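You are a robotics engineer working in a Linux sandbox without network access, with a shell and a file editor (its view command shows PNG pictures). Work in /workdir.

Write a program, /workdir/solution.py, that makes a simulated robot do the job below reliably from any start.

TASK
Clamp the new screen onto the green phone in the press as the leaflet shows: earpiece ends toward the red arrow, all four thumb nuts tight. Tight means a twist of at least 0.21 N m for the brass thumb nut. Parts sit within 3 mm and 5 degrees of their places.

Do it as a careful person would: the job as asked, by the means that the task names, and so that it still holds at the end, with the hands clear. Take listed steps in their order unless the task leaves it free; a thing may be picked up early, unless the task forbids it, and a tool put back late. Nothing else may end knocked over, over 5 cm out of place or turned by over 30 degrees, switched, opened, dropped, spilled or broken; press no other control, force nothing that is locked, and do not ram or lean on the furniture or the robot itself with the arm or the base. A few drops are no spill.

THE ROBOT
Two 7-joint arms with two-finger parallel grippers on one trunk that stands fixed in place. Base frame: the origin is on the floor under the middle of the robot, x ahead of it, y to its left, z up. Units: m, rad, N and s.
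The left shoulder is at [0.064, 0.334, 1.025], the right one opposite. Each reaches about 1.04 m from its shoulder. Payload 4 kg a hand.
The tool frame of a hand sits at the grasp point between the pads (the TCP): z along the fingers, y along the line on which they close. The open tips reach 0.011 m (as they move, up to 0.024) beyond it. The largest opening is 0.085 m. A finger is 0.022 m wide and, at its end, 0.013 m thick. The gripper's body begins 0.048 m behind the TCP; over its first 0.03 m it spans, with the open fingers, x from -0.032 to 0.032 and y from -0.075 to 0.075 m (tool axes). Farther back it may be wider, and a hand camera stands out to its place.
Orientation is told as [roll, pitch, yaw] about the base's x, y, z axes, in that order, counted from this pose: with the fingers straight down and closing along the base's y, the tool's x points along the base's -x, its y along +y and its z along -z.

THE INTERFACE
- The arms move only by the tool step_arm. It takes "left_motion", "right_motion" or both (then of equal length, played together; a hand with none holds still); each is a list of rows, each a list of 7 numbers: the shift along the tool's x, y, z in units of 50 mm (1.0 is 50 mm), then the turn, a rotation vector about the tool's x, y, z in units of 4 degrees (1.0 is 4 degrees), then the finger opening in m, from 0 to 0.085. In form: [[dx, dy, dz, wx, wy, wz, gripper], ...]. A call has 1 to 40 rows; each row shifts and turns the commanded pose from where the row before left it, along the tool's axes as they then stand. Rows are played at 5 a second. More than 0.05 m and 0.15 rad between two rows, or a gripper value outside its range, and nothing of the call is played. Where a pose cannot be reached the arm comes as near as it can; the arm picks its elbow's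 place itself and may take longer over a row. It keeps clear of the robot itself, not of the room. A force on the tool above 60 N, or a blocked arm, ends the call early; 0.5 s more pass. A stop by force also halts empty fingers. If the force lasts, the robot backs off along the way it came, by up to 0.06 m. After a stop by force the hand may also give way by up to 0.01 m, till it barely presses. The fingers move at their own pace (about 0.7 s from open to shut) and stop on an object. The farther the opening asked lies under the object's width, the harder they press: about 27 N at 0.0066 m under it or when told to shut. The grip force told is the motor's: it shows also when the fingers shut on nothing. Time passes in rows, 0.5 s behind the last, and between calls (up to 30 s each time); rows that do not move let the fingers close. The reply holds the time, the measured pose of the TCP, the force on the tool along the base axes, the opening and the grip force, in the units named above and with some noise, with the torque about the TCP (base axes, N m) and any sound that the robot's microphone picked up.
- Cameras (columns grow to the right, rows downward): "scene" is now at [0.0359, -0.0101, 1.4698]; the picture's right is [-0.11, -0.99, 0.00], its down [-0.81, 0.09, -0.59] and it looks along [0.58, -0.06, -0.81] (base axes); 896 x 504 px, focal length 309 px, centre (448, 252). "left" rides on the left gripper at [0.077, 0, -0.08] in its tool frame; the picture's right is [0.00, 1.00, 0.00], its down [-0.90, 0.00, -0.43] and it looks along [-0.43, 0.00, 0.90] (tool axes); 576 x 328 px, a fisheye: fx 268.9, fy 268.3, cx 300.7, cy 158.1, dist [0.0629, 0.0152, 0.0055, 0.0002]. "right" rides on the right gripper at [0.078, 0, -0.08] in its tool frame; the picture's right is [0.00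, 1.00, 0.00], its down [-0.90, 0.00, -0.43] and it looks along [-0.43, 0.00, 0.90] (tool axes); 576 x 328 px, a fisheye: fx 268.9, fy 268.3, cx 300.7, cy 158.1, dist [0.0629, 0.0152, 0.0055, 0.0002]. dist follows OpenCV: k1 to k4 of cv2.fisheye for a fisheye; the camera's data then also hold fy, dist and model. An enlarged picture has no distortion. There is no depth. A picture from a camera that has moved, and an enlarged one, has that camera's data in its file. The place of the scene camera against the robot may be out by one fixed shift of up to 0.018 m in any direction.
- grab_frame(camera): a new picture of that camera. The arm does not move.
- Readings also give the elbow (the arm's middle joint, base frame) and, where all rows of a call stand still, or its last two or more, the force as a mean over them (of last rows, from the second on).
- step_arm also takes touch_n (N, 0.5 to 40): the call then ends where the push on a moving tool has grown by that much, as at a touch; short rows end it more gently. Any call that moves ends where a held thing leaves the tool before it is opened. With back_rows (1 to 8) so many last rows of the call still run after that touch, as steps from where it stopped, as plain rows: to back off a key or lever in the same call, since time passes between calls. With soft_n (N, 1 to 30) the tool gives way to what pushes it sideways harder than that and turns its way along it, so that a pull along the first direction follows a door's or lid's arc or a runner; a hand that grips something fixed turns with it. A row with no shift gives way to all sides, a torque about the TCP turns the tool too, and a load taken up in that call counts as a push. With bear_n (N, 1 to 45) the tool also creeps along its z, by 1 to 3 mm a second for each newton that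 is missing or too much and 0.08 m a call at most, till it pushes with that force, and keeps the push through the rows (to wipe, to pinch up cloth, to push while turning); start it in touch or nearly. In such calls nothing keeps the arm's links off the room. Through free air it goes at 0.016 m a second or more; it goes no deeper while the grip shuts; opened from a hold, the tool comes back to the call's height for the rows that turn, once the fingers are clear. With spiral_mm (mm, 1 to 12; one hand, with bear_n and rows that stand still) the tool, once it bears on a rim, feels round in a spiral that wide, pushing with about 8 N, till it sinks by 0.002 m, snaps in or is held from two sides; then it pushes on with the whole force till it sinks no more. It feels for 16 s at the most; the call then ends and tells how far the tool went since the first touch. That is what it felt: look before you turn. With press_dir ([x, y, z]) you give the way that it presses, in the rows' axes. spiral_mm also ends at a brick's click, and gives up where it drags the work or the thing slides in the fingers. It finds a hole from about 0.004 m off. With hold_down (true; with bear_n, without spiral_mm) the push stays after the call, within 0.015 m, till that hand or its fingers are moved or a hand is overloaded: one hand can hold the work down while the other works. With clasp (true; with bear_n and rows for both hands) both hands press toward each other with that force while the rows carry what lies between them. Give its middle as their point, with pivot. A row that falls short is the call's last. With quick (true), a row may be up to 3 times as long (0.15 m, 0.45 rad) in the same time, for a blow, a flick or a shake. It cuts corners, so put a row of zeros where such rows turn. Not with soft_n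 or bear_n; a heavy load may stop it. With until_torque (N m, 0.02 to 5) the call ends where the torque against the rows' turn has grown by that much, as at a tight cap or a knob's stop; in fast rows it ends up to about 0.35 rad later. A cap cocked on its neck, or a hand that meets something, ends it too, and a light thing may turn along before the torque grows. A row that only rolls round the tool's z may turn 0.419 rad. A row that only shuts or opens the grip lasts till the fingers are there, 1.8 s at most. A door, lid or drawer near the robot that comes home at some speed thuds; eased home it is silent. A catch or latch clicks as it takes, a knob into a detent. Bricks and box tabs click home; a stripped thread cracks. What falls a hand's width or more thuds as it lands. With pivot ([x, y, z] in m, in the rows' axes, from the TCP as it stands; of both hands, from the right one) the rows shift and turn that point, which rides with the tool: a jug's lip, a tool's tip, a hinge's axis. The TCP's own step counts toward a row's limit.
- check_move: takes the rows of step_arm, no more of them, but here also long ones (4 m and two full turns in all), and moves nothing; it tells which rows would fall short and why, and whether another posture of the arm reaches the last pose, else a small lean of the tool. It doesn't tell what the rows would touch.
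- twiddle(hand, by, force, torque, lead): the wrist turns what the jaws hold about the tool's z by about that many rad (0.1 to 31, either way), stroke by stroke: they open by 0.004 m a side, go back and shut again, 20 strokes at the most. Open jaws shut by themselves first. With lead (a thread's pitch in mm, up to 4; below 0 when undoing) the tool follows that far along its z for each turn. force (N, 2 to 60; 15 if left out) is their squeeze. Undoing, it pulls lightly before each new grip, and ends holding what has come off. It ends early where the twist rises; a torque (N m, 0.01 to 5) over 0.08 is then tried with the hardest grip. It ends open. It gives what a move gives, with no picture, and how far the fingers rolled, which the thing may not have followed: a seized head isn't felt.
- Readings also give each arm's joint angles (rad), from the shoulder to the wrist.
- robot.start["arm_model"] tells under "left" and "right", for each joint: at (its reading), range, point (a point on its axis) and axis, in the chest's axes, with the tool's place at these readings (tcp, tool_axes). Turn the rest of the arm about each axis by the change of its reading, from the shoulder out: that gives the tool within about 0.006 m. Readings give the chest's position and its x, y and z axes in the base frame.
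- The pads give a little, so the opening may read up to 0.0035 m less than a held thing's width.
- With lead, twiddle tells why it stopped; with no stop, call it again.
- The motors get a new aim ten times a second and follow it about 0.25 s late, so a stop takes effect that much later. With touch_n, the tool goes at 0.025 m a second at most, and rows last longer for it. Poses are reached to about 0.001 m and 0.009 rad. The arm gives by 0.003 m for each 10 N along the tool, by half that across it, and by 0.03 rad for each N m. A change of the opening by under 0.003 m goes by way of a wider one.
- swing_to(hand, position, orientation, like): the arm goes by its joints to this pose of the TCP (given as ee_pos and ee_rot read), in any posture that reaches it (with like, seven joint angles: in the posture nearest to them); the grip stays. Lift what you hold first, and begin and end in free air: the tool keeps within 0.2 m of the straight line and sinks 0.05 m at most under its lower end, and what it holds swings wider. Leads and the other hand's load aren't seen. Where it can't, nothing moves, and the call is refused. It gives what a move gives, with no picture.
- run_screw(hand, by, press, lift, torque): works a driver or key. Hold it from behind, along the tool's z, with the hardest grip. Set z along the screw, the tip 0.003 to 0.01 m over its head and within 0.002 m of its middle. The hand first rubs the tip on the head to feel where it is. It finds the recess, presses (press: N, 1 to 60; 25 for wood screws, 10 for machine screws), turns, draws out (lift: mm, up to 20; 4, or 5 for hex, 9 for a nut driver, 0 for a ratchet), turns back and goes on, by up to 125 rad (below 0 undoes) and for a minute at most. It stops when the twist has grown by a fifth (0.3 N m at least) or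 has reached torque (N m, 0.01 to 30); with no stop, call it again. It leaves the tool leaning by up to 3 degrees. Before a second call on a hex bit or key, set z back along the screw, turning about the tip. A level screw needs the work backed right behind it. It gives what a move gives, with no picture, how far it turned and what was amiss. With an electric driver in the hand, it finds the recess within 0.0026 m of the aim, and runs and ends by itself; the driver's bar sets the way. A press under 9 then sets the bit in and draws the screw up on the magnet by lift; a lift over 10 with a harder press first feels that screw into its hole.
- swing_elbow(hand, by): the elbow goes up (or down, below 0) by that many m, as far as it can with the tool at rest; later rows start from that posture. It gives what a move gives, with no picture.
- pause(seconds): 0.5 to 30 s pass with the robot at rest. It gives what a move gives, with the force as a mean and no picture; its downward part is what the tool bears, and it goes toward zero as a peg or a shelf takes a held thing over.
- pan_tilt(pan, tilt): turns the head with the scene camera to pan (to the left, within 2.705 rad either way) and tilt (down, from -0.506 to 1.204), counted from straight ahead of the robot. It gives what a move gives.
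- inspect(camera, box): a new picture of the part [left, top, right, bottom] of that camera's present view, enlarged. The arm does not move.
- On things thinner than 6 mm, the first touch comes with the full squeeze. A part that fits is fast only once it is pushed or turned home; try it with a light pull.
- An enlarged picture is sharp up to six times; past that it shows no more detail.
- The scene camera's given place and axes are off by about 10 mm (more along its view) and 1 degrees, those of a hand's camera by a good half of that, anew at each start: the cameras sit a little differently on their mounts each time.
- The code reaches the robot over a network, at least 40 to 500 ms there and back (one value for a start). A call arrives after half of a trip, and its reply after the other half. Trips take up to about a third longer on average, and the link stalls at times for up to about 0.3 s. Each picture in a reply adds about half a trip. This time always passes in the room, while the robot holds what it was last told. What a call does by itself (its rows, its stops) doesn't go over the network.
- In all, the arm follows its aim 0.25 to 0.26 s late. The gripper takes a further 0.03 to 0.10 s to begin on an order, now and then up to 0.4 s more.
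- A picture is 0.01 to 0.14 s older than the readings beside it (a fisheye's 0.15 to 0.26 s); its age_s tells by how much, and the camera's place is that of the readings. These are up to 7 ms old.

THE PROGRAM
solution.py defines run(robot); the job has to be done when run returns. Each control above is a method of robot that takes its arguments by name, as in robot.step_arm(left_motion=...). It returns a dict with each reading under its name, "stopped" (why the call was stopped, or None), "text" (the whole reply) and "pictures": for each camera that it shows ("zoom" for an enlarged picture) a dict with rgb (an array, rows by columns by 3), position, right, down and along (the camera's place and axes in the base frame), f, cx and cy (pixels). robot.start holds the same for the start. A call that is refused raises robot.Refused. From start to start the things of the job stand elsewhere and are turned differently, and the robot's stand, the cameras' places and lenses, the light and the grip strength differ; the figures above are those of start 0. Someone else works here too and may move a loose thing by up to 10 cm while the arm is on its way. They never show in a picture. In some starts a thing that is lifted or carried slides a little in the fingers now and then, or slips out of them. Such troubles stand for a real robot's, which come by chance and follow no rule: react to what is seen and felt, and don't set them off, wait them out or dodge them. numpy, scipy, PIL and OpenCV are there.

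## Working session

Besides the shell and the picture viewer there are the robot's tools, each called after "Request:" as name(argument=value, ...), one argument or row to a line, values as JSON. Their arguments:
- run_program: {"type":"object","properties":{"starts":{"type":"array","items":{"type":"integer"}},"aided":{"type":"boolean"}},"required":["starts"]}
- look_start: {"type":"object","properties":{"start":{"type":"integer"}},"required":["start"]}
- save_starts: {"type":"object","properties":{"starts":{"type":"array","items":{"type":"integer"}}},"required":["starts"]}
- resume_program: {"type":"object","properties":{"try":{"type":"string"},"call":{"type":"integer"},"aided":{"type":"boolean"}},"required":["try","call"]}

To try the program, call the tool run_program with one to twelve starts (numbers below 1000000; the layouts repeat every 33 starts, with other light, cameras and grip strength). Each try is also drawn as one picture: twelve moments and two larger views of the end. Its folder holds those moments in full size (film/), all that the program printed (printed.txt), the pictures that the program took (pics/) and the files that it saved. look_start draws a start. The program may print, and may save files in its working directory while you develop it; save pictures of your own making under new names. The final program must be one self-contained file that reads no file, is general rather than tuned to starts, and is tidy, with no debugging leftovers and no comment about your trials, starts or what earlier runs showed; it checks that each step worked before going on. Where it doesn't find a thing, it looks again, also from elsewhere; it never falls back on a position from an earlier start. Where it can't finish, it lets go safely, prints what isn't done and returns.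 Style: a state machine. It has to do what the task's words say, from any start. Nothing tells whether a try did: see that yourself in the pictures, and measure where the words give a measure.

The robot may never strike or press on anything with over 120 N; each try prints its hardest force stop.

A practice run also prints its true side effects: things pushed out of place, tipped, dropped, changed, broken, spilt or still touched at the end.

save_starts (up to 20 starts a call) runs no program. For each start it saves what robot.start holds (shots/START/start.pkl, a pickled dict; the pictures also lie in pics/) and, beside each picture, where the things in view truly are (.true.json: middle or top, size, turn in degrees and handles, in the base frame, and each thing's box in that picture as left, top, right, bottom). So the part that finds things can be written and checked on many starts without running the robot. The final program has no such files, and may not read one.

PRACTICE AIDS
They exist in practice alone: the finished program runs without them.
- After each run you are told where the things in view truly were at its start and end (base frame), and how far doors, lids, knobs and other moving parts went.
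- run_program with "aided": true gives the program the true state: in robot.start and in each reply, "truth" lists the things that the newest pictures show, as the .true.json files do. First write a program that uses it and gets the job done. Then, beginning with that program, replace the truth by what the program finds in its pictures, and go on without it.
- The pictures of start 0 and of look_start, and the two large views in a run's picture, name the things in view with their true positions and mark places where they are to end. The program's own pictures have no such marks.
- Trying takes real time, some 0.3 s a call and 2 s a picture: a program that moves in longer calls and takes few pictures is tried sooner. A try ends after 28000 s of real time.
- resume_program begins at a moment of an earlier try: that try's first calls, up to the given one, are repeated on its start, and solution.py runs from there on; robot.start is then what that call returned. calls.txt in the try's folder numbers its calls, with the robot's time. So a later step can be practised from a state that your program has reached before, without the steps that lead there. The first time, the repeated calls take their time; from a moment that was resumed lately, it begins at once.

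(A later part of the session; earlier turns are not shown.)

```bash
cd /workdir/dev && cat 70_job.py
```

```text
# ---------------------------------------------------------------- the job

BENCH_GUESS = 0.74          # only for aiming the first pictures; the true height is felt
TOUCH = 4.0                 # N
THREAD_LEAD = 1.25 * MM
SNUG, TIGHT = 0.10, 0.28    # N m: as each nut is run down, and in the crosswise round that follows
PLAY = {PAD: 2.0 * MM, PHONE: 2.0 * MM, SCREEN: 0.9 * MM, PLATE: 2.2 * MM, NUT: 1.5 * MM}   # off its seat, at most
PATIENCE = 24               # tries at one step of the leaflet
ELSEWHERE = [(0.0, 0.0), (0.05, 0.07), (-0.04, -0.03), (0.0, 0.14)]     # shifts of the overviews, in turn


class Job:
    """The state machine. Each state is a method that does one step, checks it, and returns the next state.

    get_ready > measure_up > choose > approach > take > carry > lower > let_go > check > choose ...
    A nut goes from lower by start_nut to turn_nut; a part that has no room for the fingers goes by slide.
    Any setback leads to recover > survey > choose; the end, good or bad, is finish.
    """

    def __init__(self, robot):
        self.robot = robot
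        self.right, self.left = Arm(robot, "right"), Arm(robot, "left")
        self.arm = self.right
        self.bench = None
        self.part = self.grasp = None       # what is being worked on, and how
        self.in_hand = self.source = None   # a held part's pose in the tool frame, and where the tool took it
        self.tries = self.surveys = self.misses = 0

    def run(self):
        state = self.get_ready
        while state:
            try:
                state = state()
            except (Setback, self.robot.Refused) as setback:
                print(f"{state.__name__}: {setback}")
                self.tries += 1
                state = self.recover if self.tries < PATIENCE else self.finish

    # ------------------------------------------------------------ moving

    def travel(self, goal, then=()):
        """Takes the working hand through the air to the goal, by the first way that is clear."""
        arm, bench = self.arm, self.bench
        load = self.in_hand.to_outer(Thing(self.part.kind, Pose()).footprint()) if self.in_hand else np.zeros((0, 3))
        relief = Relief(bench, without=[self.part] if self.in_hand else [])
        middle = bench.press.pose.p + (-0.04, 0.28 * (arm is self.left), 0.17)
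        high = [pose.shifted(0.05 * UP) for pose in (arm.aim, goal)]
        hubs = [Pose(middle, facing(pose.yaw + 180)) for pose in (arm.aim, goal)]
        for stops in ([], high, hubs[:1], hubs[1:], hubs, [high[0], *hubs, high[1]]):
            postures = [arm.chain.posture([stop], bench.wall) for stop in stops]
            postures.append(arm.chain.posture([goal, *then], bench.wall))
            if (all(posture is not None for posture in postures)
                    and way_is_clear(arm, [arm.joints, *postures], load, relief, bench.wall)
                    and all(map(arm.swing, [*stops, goal], postures))):
                return
        raise Setback("no clear way")

    def rise(self, height=CRUISE):
        """Lifts the fingers, and what they hold, straight up to where they travel. Tells whether they got there."""
        arm, level = self.arm, self.bench.level if self.bench else BENCH_GUESS
        points = finger_points(arm.opening)
        if self.in_hand:
            points = np.vstack([points, self.in_hand.to_outer(Thing(self.part.kind, Pose()).hull())])
        lift = level + height - arm.aim.to_outer(points)[:, 2].min()
        return lift < 2 * MM or arm.move(arm.aim.shifted(lift * UP), pace=0.005, touch_n=15)

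    def parking(self, arm):
        return Pose([0.34, 0.36 if arm is self.left else -0.28, 1.08], facing(180))

    def switch_to(self, arm):
        if arm is not self.arm:
            self.travel(self.parking(self.arm))
            self.arm = arm
        if arm is self.left and not arm.eye.known:
            self.learn_left_eye()

    def holding(self):
        return self.in_hand is not None and abs(self.arm.width - self.part.kind.hold.width) < 6 * MM

    def unload(self):
        """Sets down what is still held, where it came from if it can get there, and lifts the hand clear."""
        arm = self.arm
        if self.holding() and self.rise():
            try:
                self.travel(self.source.shifted(CRUISE * UP), then=[self.source])
            except Setback as setback:
                print(f"putting the {self.part.kind.name} down where it is: {setback}")
            arm.move(arm.aim.shifted(-0.15 * UP), pace=0.004, touch_n=TOUCH)
        if self.in_hand:
            arm.grip(self.part.kind.hold.width + 0.008)
            self.part.pose = arm.aim @ self.in_hand
            self.bench.loose.remove(self.part)
            self.bench.lost.append(self.part)
        self.in_hand = None
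        self.rise(CRUISE + PLATE.height)

    # ------------------------------------------------------------ looking

    def overview(self, x, y):
        R = facing(180, 12)
        goal = Pose(np.array([x, y, BENCH_GUESS + 0.43]) - R @ LENS.p, R)
        while self.arm.chain.stretch(goal.p, R) > 0.98:
            goal = goal.shifted(0.01 * unit((self.arm.chain.shoulder - goal.p) * (1, 1, 0)))
        if self.right.eye.known:
            self.travel(goal)
        else:
            require(self.arm.swing(goal), "cannot get over the bench")
        return self.arm.enlarge([105, 0, 495, 170])

    def overviews(self):
        self.switch_to(self.right)
        self.arm.grip(SHUT)
        x, y = self.bench.press.pose.p[:2] + ELSEWHERE[self.surveys % len(ELSEWHERE)]
        self.surveys += 1
        return [self.overview(min(x - 0.03, 0.63), y + side) for side in (0.26, 0.06, -0.14)]

    def views_of(self, fixture, distance, stances):
        views, centre = [], fixture.pose.to_outer([0, 0, fixture.kind.blocks[0, 4]])
        for stance in stances:
            if self.arm.swing(viewpoint(centre, distance, facing(*stance), -0.12)):
                views.append(self.arm.look(fixture.hull(5 * MM)))
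        require(views, f"cannot look at the {fixture.kind.name}")
        return views

    def learn_left_eye(self):
        """Finds how the left camera sits and shows colours, by the rack that the right one has measured."""
        rack = self.bench.rack
        require(rack, "the rack is not in sight")
        self.arm.grip(SHUT)
        balance(self.overview(rack.pose.p[0] - 0.08, rack.pose.p[1] + 0.10), self.bench.level)
        rack.pin()
        views = self.views_of(rack, 0.30, [(270, -5, 0), (0, -5, 10), (320, -15, 0)])
        require(calibrate(rack, views), "the pictures of the rack disagree")
        self.arm.eye.known = True

    def sight(self, expected, others=()):
        """Looks closely at the part, and at the press if that is near. Returns where the tool truly is."""
        part, press = self.part, self.bench.press
        part.expect(expected, shift=0.005, lift=0.003, lean=0.05)
        near = np.linalg.norm((expected.p - press.pose.p)[:2]) < 0.08
        hulls = [Thing(part.kind, pose).hull(8 * MM) for pose in (expected, *others)]
        view = self.arm.look(np.vstack(hulls + [press.hull()] * int(near)))
        locate(part, view, others)
        require(part.match > part.kind.sure, f"the {part.kind.name} is not where it should be")
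        if near:
            seen = view.tool.inverse() @ part.pose
            press.covers = [part] if part.kind is not PLATE else []
            fit([press], [view], CLOSE_FIT[1:])
            press.covers = []
            view.slack *= press.match > 0.45
            part.pose = view.tool.nudged(view.slack) @ seen
        return view.tool.nudged(view.slack)

    def sight_load(self):
        """Sees how the part sits in the fingers. Returns where the tool truly is."""
        require(self.holding(), f"the {self.part.kind.name} has left the fingers")
        tips = Pose([0, 0, tip_reach(self.arm.width)])
        swung = [self.arm.aim @ tips @ Pose(R=turn("y", angle)) @ tips.inverse() @ self.in_hand for angle in (-10, 10)]
        tool = self.sight(self.arm.aim @ self.in_hand, swung)
        self.in_hand = tool.inverse() @ self.part.pose
        return tool

    # ------------------------------------------------------------ the states: finding things

    def get_ready(self):
        """Puts the left arm aside and finds the press."""
        require(self.left.swing(self.parking(self.left)), "cannot put the left arm aside")
        self.right.grip(SHUT)
        view = self.overview(*np.add((0.50, -0.20), ELSEWHERE[self.tries % len(ELSEWHERE)]))
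        balance(view, BENCH_GUESS)
        _, pose = likely_places(PRESS, colour_classes([view], BENCH_GUESS), BENCH_GUESS, 1)[0]
        either_way = [fixture_in(view, PRESS, Pose(pose.p, pose.R @ turn("z", yaw))) for yaw in (0, 180)]
        press = max(either_way, key=lambda press: press.match)
        require(press.match > 0.55, "the press is not in sight")
        press.expect(Pose(press.pose.p, turn("z", press.pose.yaw)), lift=0.02)
        self.bench = Bench(press)
        return self.measure_up

    def measure_up(self):
        """Measures the press and the camera's mount together, feels the bench's height, and finds the parts."""
        arm, bench, press = self.arm, self.bench, self.bench.press
        wide = self.overviews()
        close = self.views_of(press, 0.23, [(340, 12, 0), (260, 5, 12), (100, 5, 12), (180, 20, 0)])
        require(calibrate(press, close), "the pictures of the press disagree")
        fit([press], close + wide, CLOSE_FIT[2:], loose_mount=True)
        bench.survey(wide)

        spots = Relief(bench).flat_spots(0.025, 0.025)
        spot = spots[np.linalg.norm(spots - press.pose.p, axis=1).argmin()]
        tool = Pose(spot + (tip_reach(arm.width) + 0.004) * UP, facing(180))
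        self.travel(tool.shifted(0.05 * UP))
        felt = []
        for _ in range(6):
            arm.move(tool.shifted(0.003 * UP), touch_n=TOUCH)
            require(not arm.move(tool.shifted(-0.012 * UP), pace=0.002, touch_n=3), "nothing is under the fingers")
            felt.append(arm.measured.p[2] - tip_reach(arm.width) - spot[2])
        self.rise()
        require(abs(np.mean(felt)) < 0.004, "the bench is not where it looked to be")
        press.expect(press.pose.shifted(np.mean(felt) * UP), lift=0.0001)
        fit([press], close + wide, CLOSE_FIT[2:], loose_mount=True)
        press.pin()
        arm.eye.known = True
        bench.rack = None
        bench.survey(wide)
        return self.choose

    def survey(self):
        """Finds the loose parts anew."""
        views = self.overviews()
        self.bench.survey(views)
        return self.choose

    def choose(self):
        """Decides what to move next, and how."""
        bench, arms = self.bench, [self.right, self.left]
        self.tries += 1
        if self.tries > PATIENCE:
            return self.finish
        if len(bench.stack) == len(LEAFLET_ORDER):
            self.part = next((part for part in bench.stack if part.kind is NUT and part.twist < TIGHT), None)
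            return self.revisit if self.part else self.finish

        kind, seat = LEAFLET_ORDER[len(bench.stack)], bench.seat()
        parts = sorted((part for part in bench.loose if part.kind is kind),
                       key=lambda part: (len(bench.in_the_way(part)), np.linalg.norm(part.pose.p - seat.p)))
        require(parts, f"the {kind.name} is not in sight")
        self.part = parts[0]
        off = self.part.offset_from(seat)
        if not self.part.inspected and np.linalg.norm(off[:2]) < 6 * MM and abs(off[5]) < 0.1:
            return self.revisit

        seats = [(Pose(seat.p, seat.R @ turn("z", yaw)), 0) for yaw in np.arange(0, 360, kind.alike or 90)]
        blocking = bench.in_the_way(parts[0])
        tasks = [(part, spare_places(part, bench) + ([] if blocking else seats)) for part in blocking or parts]
        plans = [(plan_grasp, 4), (plan_making_room, 2), (plan_grasp, 20), (plan_making_room, 20), (plan_making_room, None)]
        for plan, worst in plans[self.misses > 1:]:
            for self.part, goals in tasks:
                self.grasp = plan(arms, self.part, goals, bench, worst)
                if self.grasp:
                    return self.approach
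        raise Setback(f"no way to take the {self.part.kind.name}")

    # ------------------------------------------------------------ the states: moving a part

    def approach(self):
        """Brings the fingers over the part, and makes sure of where it lies."""
        part, bench, planned = self.part, self.bench, self.grasp
        self.switch_to(planned.arm)
        self.arm.grip(planned.opening if planned.manner == "carry" else WIDE)
        self.travel(planned.hover(part.pose, bench.level), then=[planned.at(part.pose)])
        believed = part.pose
        self.sight(believed)
        bench.settle(part)
        if np.linalg.norm(part.pose.p - believed.p) > 0.006:
            return self.choose
        if planned.manner == "carry":
            self.grasp = plan_grasp([self.arm], part, [(planned.goal, 0)], bench)
        else:
            self.grasp = plan_slide(planned.manner, [self.arm], part, planned.goal.p - believed.p, bench, bench.tried)
        if not self.grasp:
            return self.choose
        if np.linalg.norm(spin_between(self.grasp.at(part.pose).R, self.arm.aim.R)) > 0.5:
            self.travel(self.grasp.hover(part.pose, bench.level), then=[self.grasp.at(part.pose)])
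        return self.take if planned.manner == "carry" else self.slide

    def take(self):
        """Grips the part and lifts it."""
        arm, part = self.arm, self.part
        self.source = self.grasp.at(part.pose)
        across = square_to(self.source.R[:, 1], part.pose.R[:, 2])
        arm.opening = self.grasp.opening
        self.misses += 1
        require(arm.move(self.grasp.hover(part.pose, self.bench.level), rest=0), f"stopped over the {part.kind.name}")
        arm.move(self.source.shifted(0.014 * across), self.source, pace=0.005, touch_n=TOUCH)
        if (arm.aim.p - self.source.p) @ across > 2.5 * MM:
            self.bench.margin += 1
            raise Setback(f"the fingers met something by the {part.kind.name}")
        arm.grip(part.kind.hold.width - 0.009)
        self.in_hand = self.grasp.tool.inverse()
        require(self.holding(), f"the {part.kind.name} is not between the fingers")
        require(self.rise(), f"the {part.kind.name} did not come up")
        self.sight_load()
        self.misses, self.bench.margin = 0, 1
        return self.carry

    def carry(self):
        """Takes the part over its goal."""
        goal, level = self.grasp.goal, self.bench.level
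        tool = self.grasp.release @ self.in_hand.inverse()
        self.travel(tool.shifted((level + CRUISE - goal.p[2]) * UP), then=onward(self.part.kind, tool, goal, level))
        return self.lower

    def lower(self):
        """Lines the part up by sight just over its goal, lowers it till it touches, and looks whether it is in."""
        arm, part, goal, release = self.arm, self.part, self.grasp.goal, self.grasp.release
        relief = Relief(self.bench, without=[part])
        rim = relief.under(Thing(part.kind, goal).footprint(margin=0.004, spacing=0.002)).max()
        poised = (rim + 0.003 - goal.p[2]) * UP
        seating = self.bench.is_seat(goal)
        lowered, drift = False, np.zeros(6)
        for attempt in range(12):
            tool = self.sight_load()
            off, wanted = release.step_to(part.pose), release @ self.in_hand.inverse()
            aside = np.linalg.norm(off[:2]) + 0.5 * part.kind.half[0] * abs(off[5])
            propped = max(relief.depth(wanted.to_outer(finger_points(arm.width))), 0)
            require(propped < 6 * MM, f"the {part.kind.name} sits badly in the fingers")
            slack = (0.06 * attempt if seating else 3) * MM
            if lowered and off[2] < propped + 2.5 * MM and aside < PLAY[part.kind] + slack:
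                return self.start_nut if seating and part.kind is NUT else self.let_go
            if not lowered:
                drift = 0.7 * tool.step_to(arm.aim)
            wanted = wanted.nudged(drift)
            lowered = (not lowered and aside < 0.7 * MM + slack and np.linalg.norm(off[3:5]) < 0.02
                       and (off[2] < poised[2] + 2 * MM or not seating))
            if lowered:
                arm.move(wanted.shifted(-0.003 * UP), pace=0.003, touch_n=3)
            else:
                raised = arm.aim.shifted(max(poised[2] - off[2], 0) * UP)
                level = wanted.shifted(max(poised[2], off[2]) * UP)
                arm.move(*[raised, level] * int(abs(off[2] - poised[2]) > 2 * MM), wanted.shifted(poised),
                         pace=0.005, touch_n=8)
        raise Setback(f"the {part.kind.name} will not go in")

    def let_go(self):
        """Opens the fingers and lifts them clear."""
        self.arm.grip(self.part.kind.hold.width + 0.007)
        self.in_hand, self.part.pose = None, self.grasp.goal
        require(self.rise(), "the fingers are caught")
        return self.check

    def slide(self):
        """Pushes the part along from behind, or draws it along under the finger tips."""
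        arm, part = self.arm, self.part
        start, shift = self.grasp.at(part.pose), self.grasp.goal.p - part.pose.p
        self.bench.tried.append(start.to_outer(tip_reach(SHUT) * UP))
        arm.opening = SHUT
        require(arm.move(self.grasp.hover(part.pose, self.bench.level), rest=3), f"stopped over the {part.kind.name}")
        if self.grasp.manner == "push":
            arm.move(start.shifted(0.02 * UP), start, pace=0.005, touch_n=TOUCH)
            require(arm.aim.p[2] < start.p[2] + 1.5 * MM, f"the fingers met something by the {part.kind.name}")
            arm.move(arm.aim.shifted(shift + RUN_UP * unit(shift)), pace=0.004, touch_n=8)
            arm.move(arm.aim.shifted(-2 * MM * unit(shift)), touch_n=8)
        else:
            touched = not arm.move(start.shifted(0.008 * UP), start.shifted(-0.006 * UP), pace=0.004, touch_n=2)
            require(touched and arm.aim.p[2] < start.p[2] + 4 * MM, f"the fingers missed the {part.kind.name}")
            arm.bear(*[arm.aim] * 3, arm.aim.shifted(shift), force=4)
        gone = np.clip((arm.aim.p - start.p) @ shift / (shift @ shift), 0, 1)
        require(self.rise(), "the fingers are caught")
        part.pose = part.pose.shifted(gone * shift)
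        self.misses, self.bench.margin = 0, 1
        return self.check if np.linalg.norm(shift) < 0.01 else self.survey

    def revisit(self):
        """Brings the right hand over a part that is in the press already."""
        self.switch_to(self.right)
        self.arm.grip(self.part.kind.hold.width + 0.014)
        height = self.bench.level + CRUISE + 0.012 + tip_reach(self.arm.opening)
        self.travel(Pose([*self.part.pose.p[:2], height], facing(180)))
        return self.turn_nut if self.part.kind is NUT else self.check

    def check(self):
        """Sees where the part has come to lie. One that is nearly in its seat is nudged home."""
        bench, part, seat = self.bench, self.part, self.bench.seat()
        self.sight(part.pose, [Pose(part.pose.p, turn("z", part.pose.yaw))])
        part.inspected = True
        off = part.offset_from(seat)
        aside, askew = np.linalg.norm(off[:2]), abs(off[5])
        if part.kind is not LEAFLET_ORDER[len(bench.stack)] or part.kind is NUT or aside > 5 * MM or askew > 0.06:
            bench.settle(part)
            return self.choose
        high, tilted = (1.1 * MM, 0.016) if part.kind is SCREEN else (2 * MM, 0.025)
        if aside < PLAY[part.kind] + 0.3 * MM and abs(off[2]) < high and np.linalg.norm(off[3:5]) < tilted:
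            part.pose = Pose([*part.pose.p[:2], seat.p[2]], turn("z", part.pose.yaw))
            return self.advance()
        self.tries += 1
        home = -unit(off[:3] * (1, 1, 0)) * (aside + 1.5 * MM)
        self.grasp = part.kind is SCREEN and self.tries < PATIENCE and plan_slide("drag", [self.arm], part, home, bench)
        return self.slide if self.grasp else self.choose

    def advance(self):
        if self.part in self.bench.loose:
            self.bench.loose.remove(self.part)
            self.bench.stack.append(self.part)
        self.tries, self.surveys, self.bench.tried = 0, 0, []
        return self.choose

    # ------------------------------------------------------------ the states: the nuts

    def start_nut(self):
        """Gives the nut half a turn while pressing on it, and tries with a light pull whether the thread has it."""
        arm, stud = self.arm, self.grasp.goal
        arm.bear(*half_turn(arm.aim, stud.p), force=4)
        if arm.move(arm.aim.shifted(0.008 * UP), pace=0.002, touch_n=9):
            self.tries += 1
            require(self.tries < PATIENCE, "the nut does not take on its thread")
            return self.carry if self.rise() else self.recover
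        require(self.holding(), "the nut has left the fingers")
        arm.grip(NUT.hold.width + 0.014)
        self.in_hand, self.part.pose = None, stud.shifted(-2 * MM * UP)
        return self.turn_nut

    def turn_nut(self):
        """Turns the nut until it is seen down on the plate and has taken the twist that is due."""
        arm, nut, press = self.arm, self.part, self.bench.press.pose
        due = TIGHT if nut in self.bench.stack else SNUG
        stud = press.to_outer([*STUDS[np.linalg.norm(STUDS - press.to_inner(nut.pose.p)[:2], axis=1).argmin()], NUT_SEAT])
        nut.inspected = True
        for _ in range(7):
            tool = self.sight(Pose([*stud[:2], nut.pose.p[2]]))
            require(np.linalg.norm((nut.pose.p - stud)[:2]) < 2.5 * MM and nut.pose.tilt < 6, "the nut is not on its stud")
            to_go = np.clip(nut.pose.p[2] - stud[2], 0, STUD_TOP - NUT_SEAT)
            if to_go < 2 * MM and nut.twist >= due:
                require(self.rise(), "the fingers are caught")
                return self.advance()
            centred = Pose(stud + (to_go + 4 * MM + tip_reach(NUT.hold.width)) * UP, facing(arm.aim.yaw + 180))
            centred = centred.shifted(0.7 * (arm.aim.p - tool.p))
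            above = centred.shifted(max(arm.aim.p[2] - centred.p[2], 0) * UP)
            require(arm.move(above, centred, pace=0.005, touch_n=8), "the fingers met something by the nut")
            nut.twist = arm.twiddle(min(31, 4 + 2 * np.pi * to_go / THREAD_LEAD), THREAD_LEAD, due)
            nut.pose = Pose(stud + max(to_go + arm.aim.p[2] - centred.p[2], 0) * UP)
        raise Setback("the nut will not go tight")

    # ------------------------------------------------------------ the states: setbacks and the end

    def recover(self):
        """Gets the hand empty and clear, to look at everything afresh."""
        self.unload()
        return self.survey if self.right.eye.known else self.get_ready

    def finish(self):
        """Takes the hand away and says what is left undone."""
        try:
            self.unload()
            if self.right.eye.known:
                self.travel(self.parking(self.arm))
        except (Setback, self.robot.Refused) as setback:
            print(f"finish: {setback}")
        stack = self.bench.stack if self.bench else []
        undone = [f"a {kind.name} is not in place" for kind in LEAFLET_ORDER[len(stack):]]
        undone += ["a nut is not tight" for part in stack if part.kind is NUT and part.twist < TIGHT]
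        print("Not done: " + ", ".join(undone) if undone else "Done: the press is loaded and its four nuts are tight.")


def run(robot):
    Job(robot).run()
```

```bash
cd /workdir/dev && cat debug.py off.py resume.py t_find.py t_first.py t_choose.py t_v.py L; ls ../runs | tail -12
```

```text
# ---------------------------------------------------------------- debugging layer
import pickle, sys, time, base64, zlib
np.set_printoptions(precision=2, suppress=True, linewidth=200)
VIEWS, JOB, CALLS = [], [None], [0]
NAMES = {PAD: 'pad', PHONE: 'green phone', SCREEN: 'new screen', PLATE: 'plate', NUT: 'nut'}
DEG = np.array([1e3] * 3 + [57.3] * 3)
TRUTH = [[]]
import builtins
LOG = open('log.txt', 'w')
def print(*a, **k):
    builtins.print(*a, file=LOG, flush=True)
    if not str(a[0]).startswith(('[', '   ')): builtins.print('@%d' % CALLS[0], *[str(x)[:110] for x in a], flush=True)
def note(*a): print('   ', *a)
class Spy:
    def __init__(s, robot): s.robot, s.start, s.Refused = robot, robot.start, robot.Refused; s.t = 0
    def __getattr__(s, name):
        f = getattr(s.robot, name)
        def call(**k):
            CALLS[0] += 1
            try: r = f(**k)
            except s.Refused as e:
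                CALLS[0] -= 1; note('REFUSED', name, e); raise
            if r.get('truth'): TRUTH[0] = r['truth']
            s.t = r.get('time_s', s.t)
            if r.get('stopped') and 'as was asked' not in str(r['stopped']): note('STOP', name, r['stopped'])
            for line in r.get('text', '').splitlines():
                if 'sound' in line.lower() or 'heard' in line.lower(): note('SOUND', line[:200])
            return r
        return call
def describe(g):
    if not g: return 'NONE'
    y, r, p = Rotation.from_matrix(g.tool.R @ DOWNWARD).as_euler('ZXY', degrees=True)
    tip = g.tool.to_outer([0, 0, tip_reach(g.opening - 0.007)]) * 1e3
    return g.manner + ' %s c%.1f y%.0f p%.0f r%.1f x%.0f,%.0f z%.1f o%.0f goal %s' % (g.arm.name[0], g.cost, y, p, r, tip[0], tip[1], tip[2], g.opening * 1e3, g.goal.p * 1e3)
def versus(part):
    things = TRUTH[0]['things'] if isinstance(TRUTH[0], dict) else TRUTH[0]
    c = part.pose.to_outer([0, 0, part.kind.height / 2])
    same = [t for t in things if NAMES[part.kind] in t['name']]
    s = 'm%.2f %s tilt %.1f' % (part.match, c * 1e3, part.pose.tilt)
    if same:
        t = min(same, key=lambda u: np.linalg.norm(c - u['centre']))
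        s += ' | true %s tilt %s yaw %s' % (np.array(t['centre']) * 1e3, t['tilt'], t['yaw'])
    return s
def save_views():
    pickle.dump(VIEWS, open('views.pkl', 'wb'))
def snapshot(job):
    def thing(t): return t and (t.kind.name, t.pose.p, t.pose.R, t.twist, t.inspected)
    b = job.bench
    return dict(press=thing(b.press), rack=thing(b.rack), loose=[thing(t) for t in b.loose], stack=[thing(t) for t in b.stack], wall=b.wall,
                clutter=zlib.compress(b.clutter.astype(np.float16).tobytes()), arm=job.arm.name,
                eyes={a.name: (a.eye.mount.p, a.eye.mount.R, a.eye.gain, a.eye.known) for a in (job.left, job.right)},
                arms={a.name: (a.aim.p, a.aim.R, a.opening) for a in (job.left, job.right)})
def restore(job, s):
    kinds = {k.name: k for k in (PRESS, RACK, PAD, PHONE, SCREEN, PLATE, NUT)}
    def thing(t):
        if not t: return None
        o = Thing(kinds[t[0]], Pose(t[1], t[2]))
        if len(t) > 3: o.twist, o.inspected = t[3:]
        return o
    b = job.bench = Bench(thing(s['press'])); b.press.pin(); b.rack = thing(s['rack']); b.wall = s['wall']
    b.loose, b.stack = [thing(t) for t in s['loose']], [thing(t) for t in s['stack']]
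    b.clutter = np.frombuffer(zlib.decompress(s['clutter']), np.float16).reshape(FINE.shape).astype(float)
    tall = np.abs(b.clutter - 0.28) < 0.001
    b.clutter = np.where(tall & (np.abs(np.maximum.accumulate(b.clutter * ~tall, axis=0)) < 0.1), np.minimum(0.025 + 2.5e-3 * tall.cumsum(axis=0), 0.28), b.clutter)
    for a in (job.left, job.right):
        e = s['eyes'][a.name]; a.eye.mount, a.eye.gain, a.eye.known = Pose(e[0], e[1]), e[2], e[3]
        p, R, a.opening = s['arms'][a.name]; a.aim = Pose(p, R)
    job.arm = getattr(job, s['arm'])
SNAPS = {}
def watch(name, after):
    plain = getattr(Job, name)
    def state(self, *a, **k):
        if name == 'choose':
            SNAPS[CALLS[0]] = snapshot(self); pickle.dump(SNAPS, open('snaps.pkl', 'wb'))
        try: return plain(self, *a, **k)
        finally:
            try: print('[%d %.0fs] %s' % (CALLS[0], self.robot.t, name), after(self), flush=True)
            except Exception as e: print('[%d] %s (%r)' % (CALLS[0], name, e))
    state.__name__ = name
    setattr(Job, name, state)
_enlarge = Arm.enlarge
def enlarge(self, box):
    v = _enlarge(self, box); j = JOB[0]
    VIEWS.append(('%d %s' % (CALLS[0], j.part.kind.name if j.part else ''), cv2.imencode('.png', v.rgb)[1], v.f, v.centre, v.tool.p, v.tool.R, v.opening))
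    return v
Arm.enlarge = enlarge
watch('measure_up', lambda j: '%s yaw %.2f mount %s loose %s' % (j.bench.press.pose.p * 1e3, j.bench.press.pose.yaw, LENS.step_to(j.right.eye.mount) * DEG, ''.join(t.kind.name[:2] for t in j.bench.loose)))
watch('learn_left_eye', lambda j: 'mount %s %s' % (LENS.step_to(j.left.eye.mount) * DEG, j.bench.rack.matches))
watch('survey', lambda j: ' '.join(t.kind.name[:3] for t in j.bench.loose) + ' LOST ' * bool(j.bench.lost) + ' '.join(t.kind.name[:3] for t in j.bench.lost))
watch('choose', lambda j: j.part and j.part.kind.name + ' ' + describe(j.grasp))
watch('approach', lambda j: versus(j.part) + ' ' + describe(j.grasp))
watch('take', lambda j: 'width %.1f force %.0f' % (j.arm.width * 1e3, j.arm.reading('finger_force')))
watch('sight_load', lambda j: 'm%.2f/%.2f off %s slip %s' % (j.part.match, j.bench.press.match, j.grasp.release.step_to(j.part.pose) * DEG, j.grasp.tool.step_to(j.in_hand.inverse()) * DEG))
watch('slide', lambda j: '')
watch('start_nut', lambda j: 'caught' if j.in_hand is None else 'NOT CAUGHT')
_check = Job.check
def check(self):
    seat = self.bench.seat(); _sight = self.sight
    def sight(*a):
        try: return _sight(*a)
        finally: print('[%d] check off %s %s' % (CALLS[0], self.part.offset_from(seat) * DEG, versus(self.part)))
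    self.sight = sight
    try: return _check(self)
    finally: del self.sight
Job.check = check
_twiddle = Arm.twiddle
def twiddle(self, by, lead, torque):
    j = JOB[0]; before = versus(j.part) + ' press m%.2f' % j.bench.press.match
    t = _twiddle(self, by, lead, torque)
    print('[%d %.0fs] twiddle %.1f tq %.2f -> %.2f rolled %s | %s' % (CALLS[0], j.robot.t, by, torque, t, self.reply.get('fingers rolled'), before), flush=True)
    return t
Arm.twiddle = twiddle
watch('turn_nut', lambda j: versus(j.part))
_travel = Job.travel
def travel(self, goal, then=()):
    try: return _travel(self, goal, then)
    except Setback as e:
        if 'clear way' in str(e): pickle.dump((snapshot(self), self.arm.joints, goal.p, goal.R, [(t.p, t.R) for t in then]), open('noway%d.pkl' % CALLS[0], 'wb'))
        raise
Job.travel = travel
def make_job(robot):
    resumed = 'RESUME' in globals()
    if resumed:
        start, snap, CALLS[0] = pickle.loads(zlib.decompress(base64.b64decode(RESUME)))
        robot.start = {**start, **{k: v for k, v in robot.start.items() if k != 'pictures'}}
    else:
        s = {k: v for k, v in robot.start.items() if k != 'truth'}
        s['pictures'] = {n: {**p, 'rgb': np.zeros((*p['rgb'].shape[:2], 0))} for n, p in s['pictures'].items()}
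        pickle.dump(s, open('start.pkl', 'wb'))
    job = JOB[0] = Job(Spy(robot))
    if resumed:
        restore(job, snap)
        def get_ready(): return job.choose
        job.get_ready = get_ready
    return job
def run(robot):
    job = make_job(robot)
    if 'STOP_AT' in globals():
        plain = job.choose
        def choose(): return plain() if len(job.bench.stack) < STOP_AT else job.finish
        job.choose = choose
    try:
        if 'experiment' in globals(): experiment(job)
        else: job.run()
    finally: save_views()
"""offline replay helpers"""
from lib import *
import zlib
_src=open('/workdir/dev/debug.py').read()
def _grab(name):
    i=_src.index('def '+name+'('); j=i+1
    lines=_src[i:].split('\n'); out=[lines[0]]
    for l in lines[1:]:
        if l and not l.startswith(' '): break
        out.append(l)
    exec('\n'.join(out),globals())
for n in ('restore','describe'): _grab(n)
DEG = np.array([1e3] * 3 + [57.3] * 3)
class Fake:
    Refused=RuntimeError
    def __init__(s,start): s.start=start
def job_at(run,call=None,orig=None):
    d='/workdir/runs/'+run
    snaps=pickle.load(open(d+'/snaps.pkl','rb'))
    start=pickle.load(open(('/workdir/runs/'+orig if orig else d)+'/start.pkl','rb'))
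    j=Job(Fake(start)); restore(j,snaps[call or min(snaps)])
    for a in (j.left,j.right):
        a.reply=dict(a.reply); q=a.chain.posture([a.aim])
        if q is not None: a.reply[a.name+'_joint angles']=q
    return j
def views_of(run,j):
    return load('/workdir/runs/'+run+'/views.pkl',j.right.eye)
def relief_im(b,z=1.3):
    r=Relief(b); h=np.clip((r.heights-b.level)/0.05,-0.2,1)
    im=cv2.applyColorMap(((h+0.2)/1.2*255).astype(np.uint8),cv2.COLORMAP_JET)[::-1,::-1,::-1]
    return np.ascontiguousarray(im)
def noway(run,call):
    snap,q,p,R,then=pickle.load(open('/workdir/runs/%s/noway%d.pkl'%(run,call),'rb'))
    j=job_at(run); restore(j,snap); j.arm.reply=dict(j.arm.reply); j.arm.reply[j.arm.name+'_joint angles']=q
    return j,Pose(p,R),[Pose(*t) for t in then]
"""usage: resume.py RUNDIR CALL  -> writes dev/_resume.py"""
import sys,pickle,zlib,base64
d,c=sys.argv[1],int(sys.argv[2])
snaps=pickle.load(open(d+'/snaps.pkl','rb')); print(list(snaps))
import os
start=pickle.load(open(d+'/start.pkl' if os.path.exists(d+'/start.pkl') else sys.argv[3]+'/start.pkl','rb'))
open('/workdir/dev/_resume.py','w').write('\nRESUME=%r\n'%base64.b64encode(zlib.compress(pickle.dumps((start,snaps[c],c)))))
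from t_scores import *
keep=len(sys.argv)>1 and sys.argv[1]=='-k'
for a in sys.argv[1+keep:]:
    run,*cs=a.split(':'); prev=[]
    for c,j,V in surveys(run):
        if cs and str(c) not in cs[0].split(','): continue
        b=j.bench; t0=time.time(); b.loose=prev if keep else []
        b.survey(V); prev=b.loose+b.lost
        want=LEAFLET_ORDER[len(b.stack):]
        print(run,c,'OK ' if len(b.loose)==len(want) else 'MISSING',' '.join('%s %d %s t%d'%(t.kind.name[:3],t.match*100,(t.pose.p*1e3).round().astype(int),t.pose.tilt) if t.kind is not NUT and (t.kind is want[0] or t.kind is PLATE) else t.kind.name[0] for t in b.loose),'%.1fs'%(time.time()-t0),flush=True)
from t_scores import *
from t_survey import report
for run in sys.argv[1:]:
    c,j,V=next(surveys(run)); b=j.bench; b.loose=[]; b.survey(V); k=int(run.split('start')[1])
    try: r=report(k,b)
    except Exception as e: r=' '.join('%s %d'%(t.kind.name,t.match*100) for t in b.loose)
    print(run,len(b.loose),r.replace('screen','s').replace('phone','ph').replace('plate','pl').replace('nut','n').replace('1.00','1').replace('0.','.'),flush=True)
from off import *
import time
runs=sys.argv[1:]
for run in runs:
    snaps=pickle.load(open('/workdir/runs/'+run+'/snaps.pkl','rb'))
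    for n in range(9):
        cs=[k for k,s in snaps.items() if len(s['stack'])==n]
        if not cs: continue
        j=job_at(run,min(cs)); t=time.time()
        for p in j.bench.loose: j.bench.settle(p)
        try: j.choose(); r=describe(j.grasp)
        except Setback as e: r=str(e)
        print(run,min(cs),j.part.kind.name,'tilt %.0f'%j.part.pose.tilt,j.part.pose.p*1e3,r,'%.1fs'%(time.time()-t),flush=True)
from off import *
ims=[];lab=[]
for a in sys.argv[2:]:
    run,cs=a.split(':'); V=load('/workdir/runs/'+run+'/views.pkl')
    for c in cs.split(','):
        v=min(V,key=lambda v:abs(int(v.tag.split()[0])-int(c))); ims.append(v.rgb); lab.append(run+' '+v.tag)
mont(ims,'/tmp/v.png',3,int(sys.argv[1]),lab)
#!/bin/sh
awk -F'[][ ]' -v a=$2 -v b=$3 '/^\[/{c=$2} c>=a && c<=b' /workdir/runs/$1/log.txt | sed 's/  */ /g; s/\[ /[/g; s/ \]/]/g' | cut -c1-${4:-170}
027_start0
027_start10
027_start12
027_start14
027_start17
027_start18
027_start19
027_start3
028_start12
028_start13
028_start17
028_start2
```

```bash
cd /workdir/dev && cat lib.py t_scores.py t_survey.py x_drop.py t_nut3.py; for r in 028_start13 028_start17; do echo $r; grep -n "odd" ../runs/$r/log.txt | cut -c1-220; done; diff ../dev_026/35_kinds.py 35_kinds.py | head -60
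```

```text
import pickle,glob,os,json,sys
for _f in sorted(glob.glob(os.path.dirname(os.path.abspath(__file__))+'/[0-9][0-9]_*.py')): exec(compile(open(_f).read(),_f,'exec'))
from mont import mont
np.set_printoptions(precision=2,suppress=True,linewidth=170)
def load(path,eye=None):
    eye=eye or Eye(); out=[]
    for tag,rgb,f,c,p,R,op in pickle.load(open(path,'rb')):
        if rgb.ndim<3: rgb=cv2.imdecode(rgb,1)
        v=View(dict(rgb=rgb,f=f,cx=c[0]+0.5,cy=c[1]+0.5),Pose(p,R),eye,op); v.tag=tag; out.append(v)
    return out
def masked(v):
    im=v.rgb.copy(); cs,_=cv2.findContours(1-v.clear(),cv2.RETR_EXTERNAL,cv2.CHAIN_APPROX_SIMPLE); cv2.drawContours(im,cs,-1,(255,0,255),1); return im
def draw(v,things,z=1):
    im=cv2.resize(v.rgb,None,fx=z,fy=z,interpolation=cv2.INTER_CUBIC)
    for t in things:
        for o in t.outlines:
            w,px,n,s=in_picture(v,t.pose,o)
            for p in px:
                if np.abs(p).max()<3000: cv2.circle(im,tuple(((p+0.5)*z*16-8).astype(int)),12,(255,0,255),-1,cv2.LINE_AA,4)
    return im
from off import *
import time
def surveys(run):
    snaps=pickle.load(open('/workdir/runs/'+run+'/snaps.pkl','rb'))
    log=open('/workdir/runs/'+run+'/log.txt').read()
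    calls=[int(m) for m in re.findall(r'^\[(\d+) \d+s\] survey',log,re.M)]
    for c in [11]+calls:
        if c!=11 and c not in snaps: continue
        j=job_at(run,c if c in snaps else None); V=views_of(run,j)
        V=[v for v in V if int(v.tag.split()[0])<=c and abs(v.f-306)<3][-3:]
        if len(V)==3: yield c,j,V
if __name__=='__main__':
  for run in sys.argv[1:]:
    for c,j,V in surveys(run):
        b=j.bench; t0=time.time(); b.loose=[]
        cl=colour_classes(V,b.level); s=''; t1=time.time()
        for kind in dict.fromkeys(LEAFLET_ORDER[len(b.stack):]):
            relief=Relief(b); s+=' '+kind.name[:3]
            for l,pose in likely_places(kind,cl,b.level,LEAFLET_ORDER.count(kind)+1):
                pose.p[2] = np.median(relief.under(Thing(kind, pose).footprint())) + 0.02 * kind.lean
                t=identify(kind,pose,V); s+=' %d/%d'%(l*100,t.match*100)
        print(run,c,s,'%.1f %.1f'%(t1-t0,time.time()-t1),flush=True)
from lib import *
import time
CAL8=pickle.load(open('/workdir/dev/cal8.pkl','rb'))
def truth(k,name):
    out=[]
    for f in glob.glob(f'/workdir/shots/{k}/pics/000_*.true.json'):
        for t in json.load(open(f))['things']:
            if name in t['name'] and t['centre'] not in [o['centre'] for o in out]: out.append(t)
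    return out
NAMES={PAD:'pad',PHONE:'green phone',SCREEN:'new screen',PLATE:'plate',NUT:'nut'}
def bench8(k):
    V=load(f'runs/008_start{k}/views.pkl'); c=CAL8[k]; V[0].eye.mount=Pose(c[2],c[3]); V[0].eye.gain=c[5]
    for v,s in zip(V,c[4]): v.slack=s
    B=Bench(Thing(PRESS,Pose(c[0],c[1]))); O=[v for v in V if v.tag=='over']; B.survey(O); return B,O
def report(k,B):
    s=''
    for t in B.loose:
        kind=t.kind; c=t.pose.to_outer([0,0,kind.height/2]); tr=min(truth(k,NAMES[kind]),key=lambda u:np.linalg.norm(c-u['centre']))
        d=(c-tr['centre'])*1e3
        s+=' %s[%.2f e%.1f z%.1f t%.0f/%d%s]'%(kind.name,t.match,np.hypot(*d[:2]),d[2],t.pose.tilt,tr['tilt'],' y%.0f'%(((t.pose.yaw-tr['yaw']-90+kind.alike/2)%kind.alike)-kind.alike/2) if kind.alike else '')
    return s
def show(B):
    h=Relief(B).heights-B.level
    return cv2.resize(cv2.applyColorMap((np.clip(h+0.004,0,0.05)*5100).astype(np.uint8),cv2.COLORMAP_TURBO)[::-1,::-1,::-1],None,fx=0.45,fy=0.45,interpolation=cv2.INTER_AREA)
if __name__=='__main__':
    ims=[]
    for k in CAL8:
        t0=time.time(); B,O=bench8(k)
        print(k,round(time.time()-t0,1),'wall %.3f'%(B.wall-B.press.pose.p[1]),'rack',(B.rack.pose.p-B.press.pose.p)*1e3,report(k,B)); ims.append(show(B))
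    mont(ims,'pics/m2.png',3)

def experiment(job):
    rng = np.random.default_rng(int(abs(job.robot.start['left_ee_pos'][0]) * 1e6) + int(time.time()) % 1000)
    job.get_ready(); job.measure_up()
    arm, bench = job.arm, job.bench
    def nuts():
        things = TRUTH[0]['things'] if isinstance(TRUTH[0], dict) else TRUTH[0]
        return [t for t in things if 'nut' in t['name']]
    px, py = bench.press.pose.p[:2]
    builtins.print(nuts()[:1])
    for k in range(12):
        arm.grip(SHUT); job.overview(px - 0.03, py - 0.12)
        flat = [t for t in nuts() if (t['tilt'] < 3 or t['tilt'] > 177) and t['centre'][2] < 0.75]
        g = None
        for t in flat:
            nut = Thing(NUT, Pose([*t['centre'][:2], bench.level]))
            others = [Thing(NUT, Pose([*u['centre'][:2], bench.level])) for u in nuts() if u is not t]
            bench.loose = [p for p in bench.loose if p.kind is not NUT] + others + [nut]
            spots = Relief(bench, without=[nut]).flat_spots(0.03, 0.03)
            spots = spots[spots[:, 2] < bench.level + MM]
            spot = spots[np.linalg.norm(spots[:, :2] - (px - 0.04, py - 0.17), axis=1).argmin()]
            tool = Pose(nut.pose.p + (tip_reach(0.0275) + 0.003) * UP, facing(180))
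            if nut.pose.p[1] > bench.wall + 0.1 and arm.chain.posture([tool], bench.wall) is not None: g = tool; break
        if g is None: break
        try:
            job.part = nut; arm.grip(0.04); job.travel(g.shifted(0.08 * UP)); arm.move(g, pace=0.01, touch_n=4); arm.grip(0.0185)
            arm.move(g.shifted(0.07 * UP), pace=0.02)
            pitch = rng.uniform(15, 55)
            job.travel(Pose(spot + 0.085 * UP, facing(180, pitch)))
            arm.grip(0.05); arm.play(arm.still(5))
            job.travel(Pose(spot + 0.14 * UP, facing(180)))
            v = arm.look(Thing(NUT, Pose(spot)).hull(0.09))
            t = min(nuts(), key=lambda t: np.linalg.norm(t['centre'] - spot) + 1.0 * any(np.linalg.norm(t['centre'][:2] - o.pose.p[:2]) < 0.004 for o in others))
            builtins.print('pitch %.0f' % pitch, 'moved', ((t['centre'] - spot) * 1e3).round(), 'tilt', t['tilt'], 'yaw', t['yaw'], flush=True)
            if 3 < t['tilt'] < 177:
                for yaw in (180, 90, 225):
                    job.travel(Pose([*t['centre'][:2], bench.level + CRUISE + 0.02], facing(yaw)))
                    arm.look(Thing(NUT, Pose([*t['centre'][:2], bench.level])).hull(0.012))
                    print('[%d] odd' % CALLS[0], t)
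                job.overviews(); job.surveys = 0
        except Setback as e: builtins.print(e)
from off import *
import time,ast
cases=[]
for run in ('028_start13','028_start17'):
    j=job_at(run) if os.path.exists('/workdir/runs/%s/snaps.pkl'%run) else None
    print(run,j)
028_start13
2:[52] odd {'name': 'brass thumb nut', 'centre': [0.659, -0.372, 0.751], 'size': [0.028, 0.028, 0.015], 'yaw': 166.0, 'tilt': 163, 'foot_top_z': [0.738, 0.764]}
3:[54] odd {'name': 'brass thumb nut', 'centre': [0.659, -0.372, 0.751], 'size': [0.028, 0.028, 0.015], 'yaw': 166.0, 'tilt': 163, 'foot_top_z': [0.738, 0.764]}
4:[56] odd {'name': 'brass thumb nut', 'centre': [0.659, -0.372, 0.751], 'size': [0.028, 0.028, 0.015], 'yaw': 166.0, 'tilt': 163, 'foot_top_z': [0.738, 0.764]}
5:[78] odd {'name': 'brass thumb nut', 'centre': [0.631, -0.394, 0.753], 'size': [0.028, 0.028, 0.015], 'yaw': -35.0, 'tilt': 152, 'foot_top_z': [0.738, 0.769]}
6:[80] odd {'name': 'brass thumb nut', 'centre': [0.631, -0.394, 0.753], 'size': [0.028, 0.028, 0.015], 'yaw': -35.0, 'tilt': 152, 'foot_top_z': [0.738, 0.769]}
7:[82] odd {'name': 'brass thumb nut', 'centre': [0.631, -0.394, 0.753], 'size': [0.028, 0.028, 0.015], 'yaw': -35.0, 'tilt': 152, 'foot_top_z': [0.738, 0.769]}
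8:[104] odd {'name': 'brass thumb nut', 'centre': [0.606, -0.382, 0.749], 'size': [0.028, 0.028, 0.015], 'yaw': 64.0, 'tilt': 18, 'foot_top_z': [0.737, 0.762]}
9:[106] odd {'name': 'brass thumb nut', 'centre': [0.606, -0.382, 0.749], 'size': [0.028, 0.028, 0.015], 'yaw': 64.0, 'tilt': 18, 'foot_top_z': [0.737, 0.762]}
10:[108] odd {'name': 'brass thumb nut', 'centre': [0.606, -0.382, 0.749], 'size': [0.028, 0.028, 0.015], 'yaw': 64.0, 'tilt': 18, 'foot_top_z': [0.737, 0.762]}
028_start17
2:[61] odd {'name': 'brass thumb nut', 'centre': [0.633, -0.395, 0.752], 'size': [0.028, 0.028, 0.015], 'yaw': -166.0, 'tilt': 160, 'foot_top_z': [0.739, 0.765]}
3:[63] odd {'name': 'brass thumb nut', 'centre': [0.633, -0.395, 0.752], 'size': [0.028, 0.028, 0.015], 'yaw': -166.0, 'tilt': 160, 'foot_top_z': [0.739, 0.765]}
4:[65] odd {'name': 'brass thumb nut', 'centre': [0.633, -0.395, 0.752], 'size': [0.028, 0.028, 0.015], 'yaw': -166.0, 'tilt': 160, 'foot_top_z': [0.739, 0.765]}
5:[130] odd {'name': 'brass thumb nut', 'centre': [0.61, -0.387, 0.752], 'size': [0.028, 0.028, 0.015], 'yaw': 14.0, 'tilt': 158, 'foot_top_z': [0.739, 0.765]}
6:[132] odd {'name': 'brass thumb nut', 'centre': [0.61, -0.387, 0.752], 'size': [0.028, 0.028, 0.015], 'yaw': 14.0, 'tilt': 158, 'foot_top_z': [0.739, 0.765]}
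7:[134] odd {'name': 'brass thumb nut', 'centre': [0.61, -0.387, 0.752], 'size': [0.028, 0.028, 0.015], 'yaw': 14.0, 'tilt': 158, 'foot_top_z': [0.739, 0.765]}
66c66
<     alike=180, hold=Hold(59, 24, 4.7, -0.2, 2.6), lean=0.15)
---
>     alike=180, hold=Hold(59, 24, 4.7, -1.5, 2.6), lean=0.15)
88c88
<     alike=360, hold=Hold(55.8, 24, 3.2, -0.5, 1.9), lean=0.15)
---
>     alike=360, hold=Hold(55.8, 24, 3.2, -2.0, 1.9), lean=0.15)
99a100,102
> KNURL, COLLAR = np.array([(13.5, 5.2, 15.2), (7.5, 0, 5.2)]) * MM      # a nut's two bodies: radius, bottom, top
> NUT_MIDDLE = KNURL[1:].mean() * UP
> 
104,106c107,117
<     [Outline(*circles([(0, 0)], 0.0135, 0.0152, 40), "warm", 1, wall=0.010, rough=0.0005),
<      Outline(*circles([(0, 0)], 0.0039, 0.0152, 20), "light", -1, fine=True)],
<     alike=0, hold=Hold(27.5, 0, 15, 3, 6), lean=0.02)
---
>     [Drum(KNURL, COLLAR, 40, "warm", 1, rough=0.0005), Drum(COLLAR, KNURL, 20, "warm", 1),
>      Outline(*circles([(0, 0)], 0.0039, KNURL[2], 20), "light", -1, face=1, fine=True),
>      Outline(*circles([(0, 0)], 0.0039, 0.0, 16), "light", -1, face=-1, fine=True),
>      Outline(*circles([(0, 0)], COLLAR[0], 0.0, 16), "light", 1, face=-1, fine=True)],
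>     alike=0, hold=Hold(27.5, 0, 15, 3, 5), lean=0.02)
> 
> 
> def nut_poses(middle, tips=(0, 180, 90, 155, 25), step=30):
>     """The poses of a nut round this middle, tipped by these angles in all directions."""
>     turns = [turn("ZY", (yaw, tip)) for tip in tips for yaw in range(0, 360, step if tip % 180 else 360)]
>     return [Pose(middle - R @ NUT_MIDDLE, R) for R in turns]
125c136
<         self.doubt = np.array([shift, shift, lift, lean, lean, yaw if self.kind.alike else 1e-5])
---
>         self.doubt = np.array([shift, shift, lift, lean, lean, yaw if self.kind.alike else lean])
```

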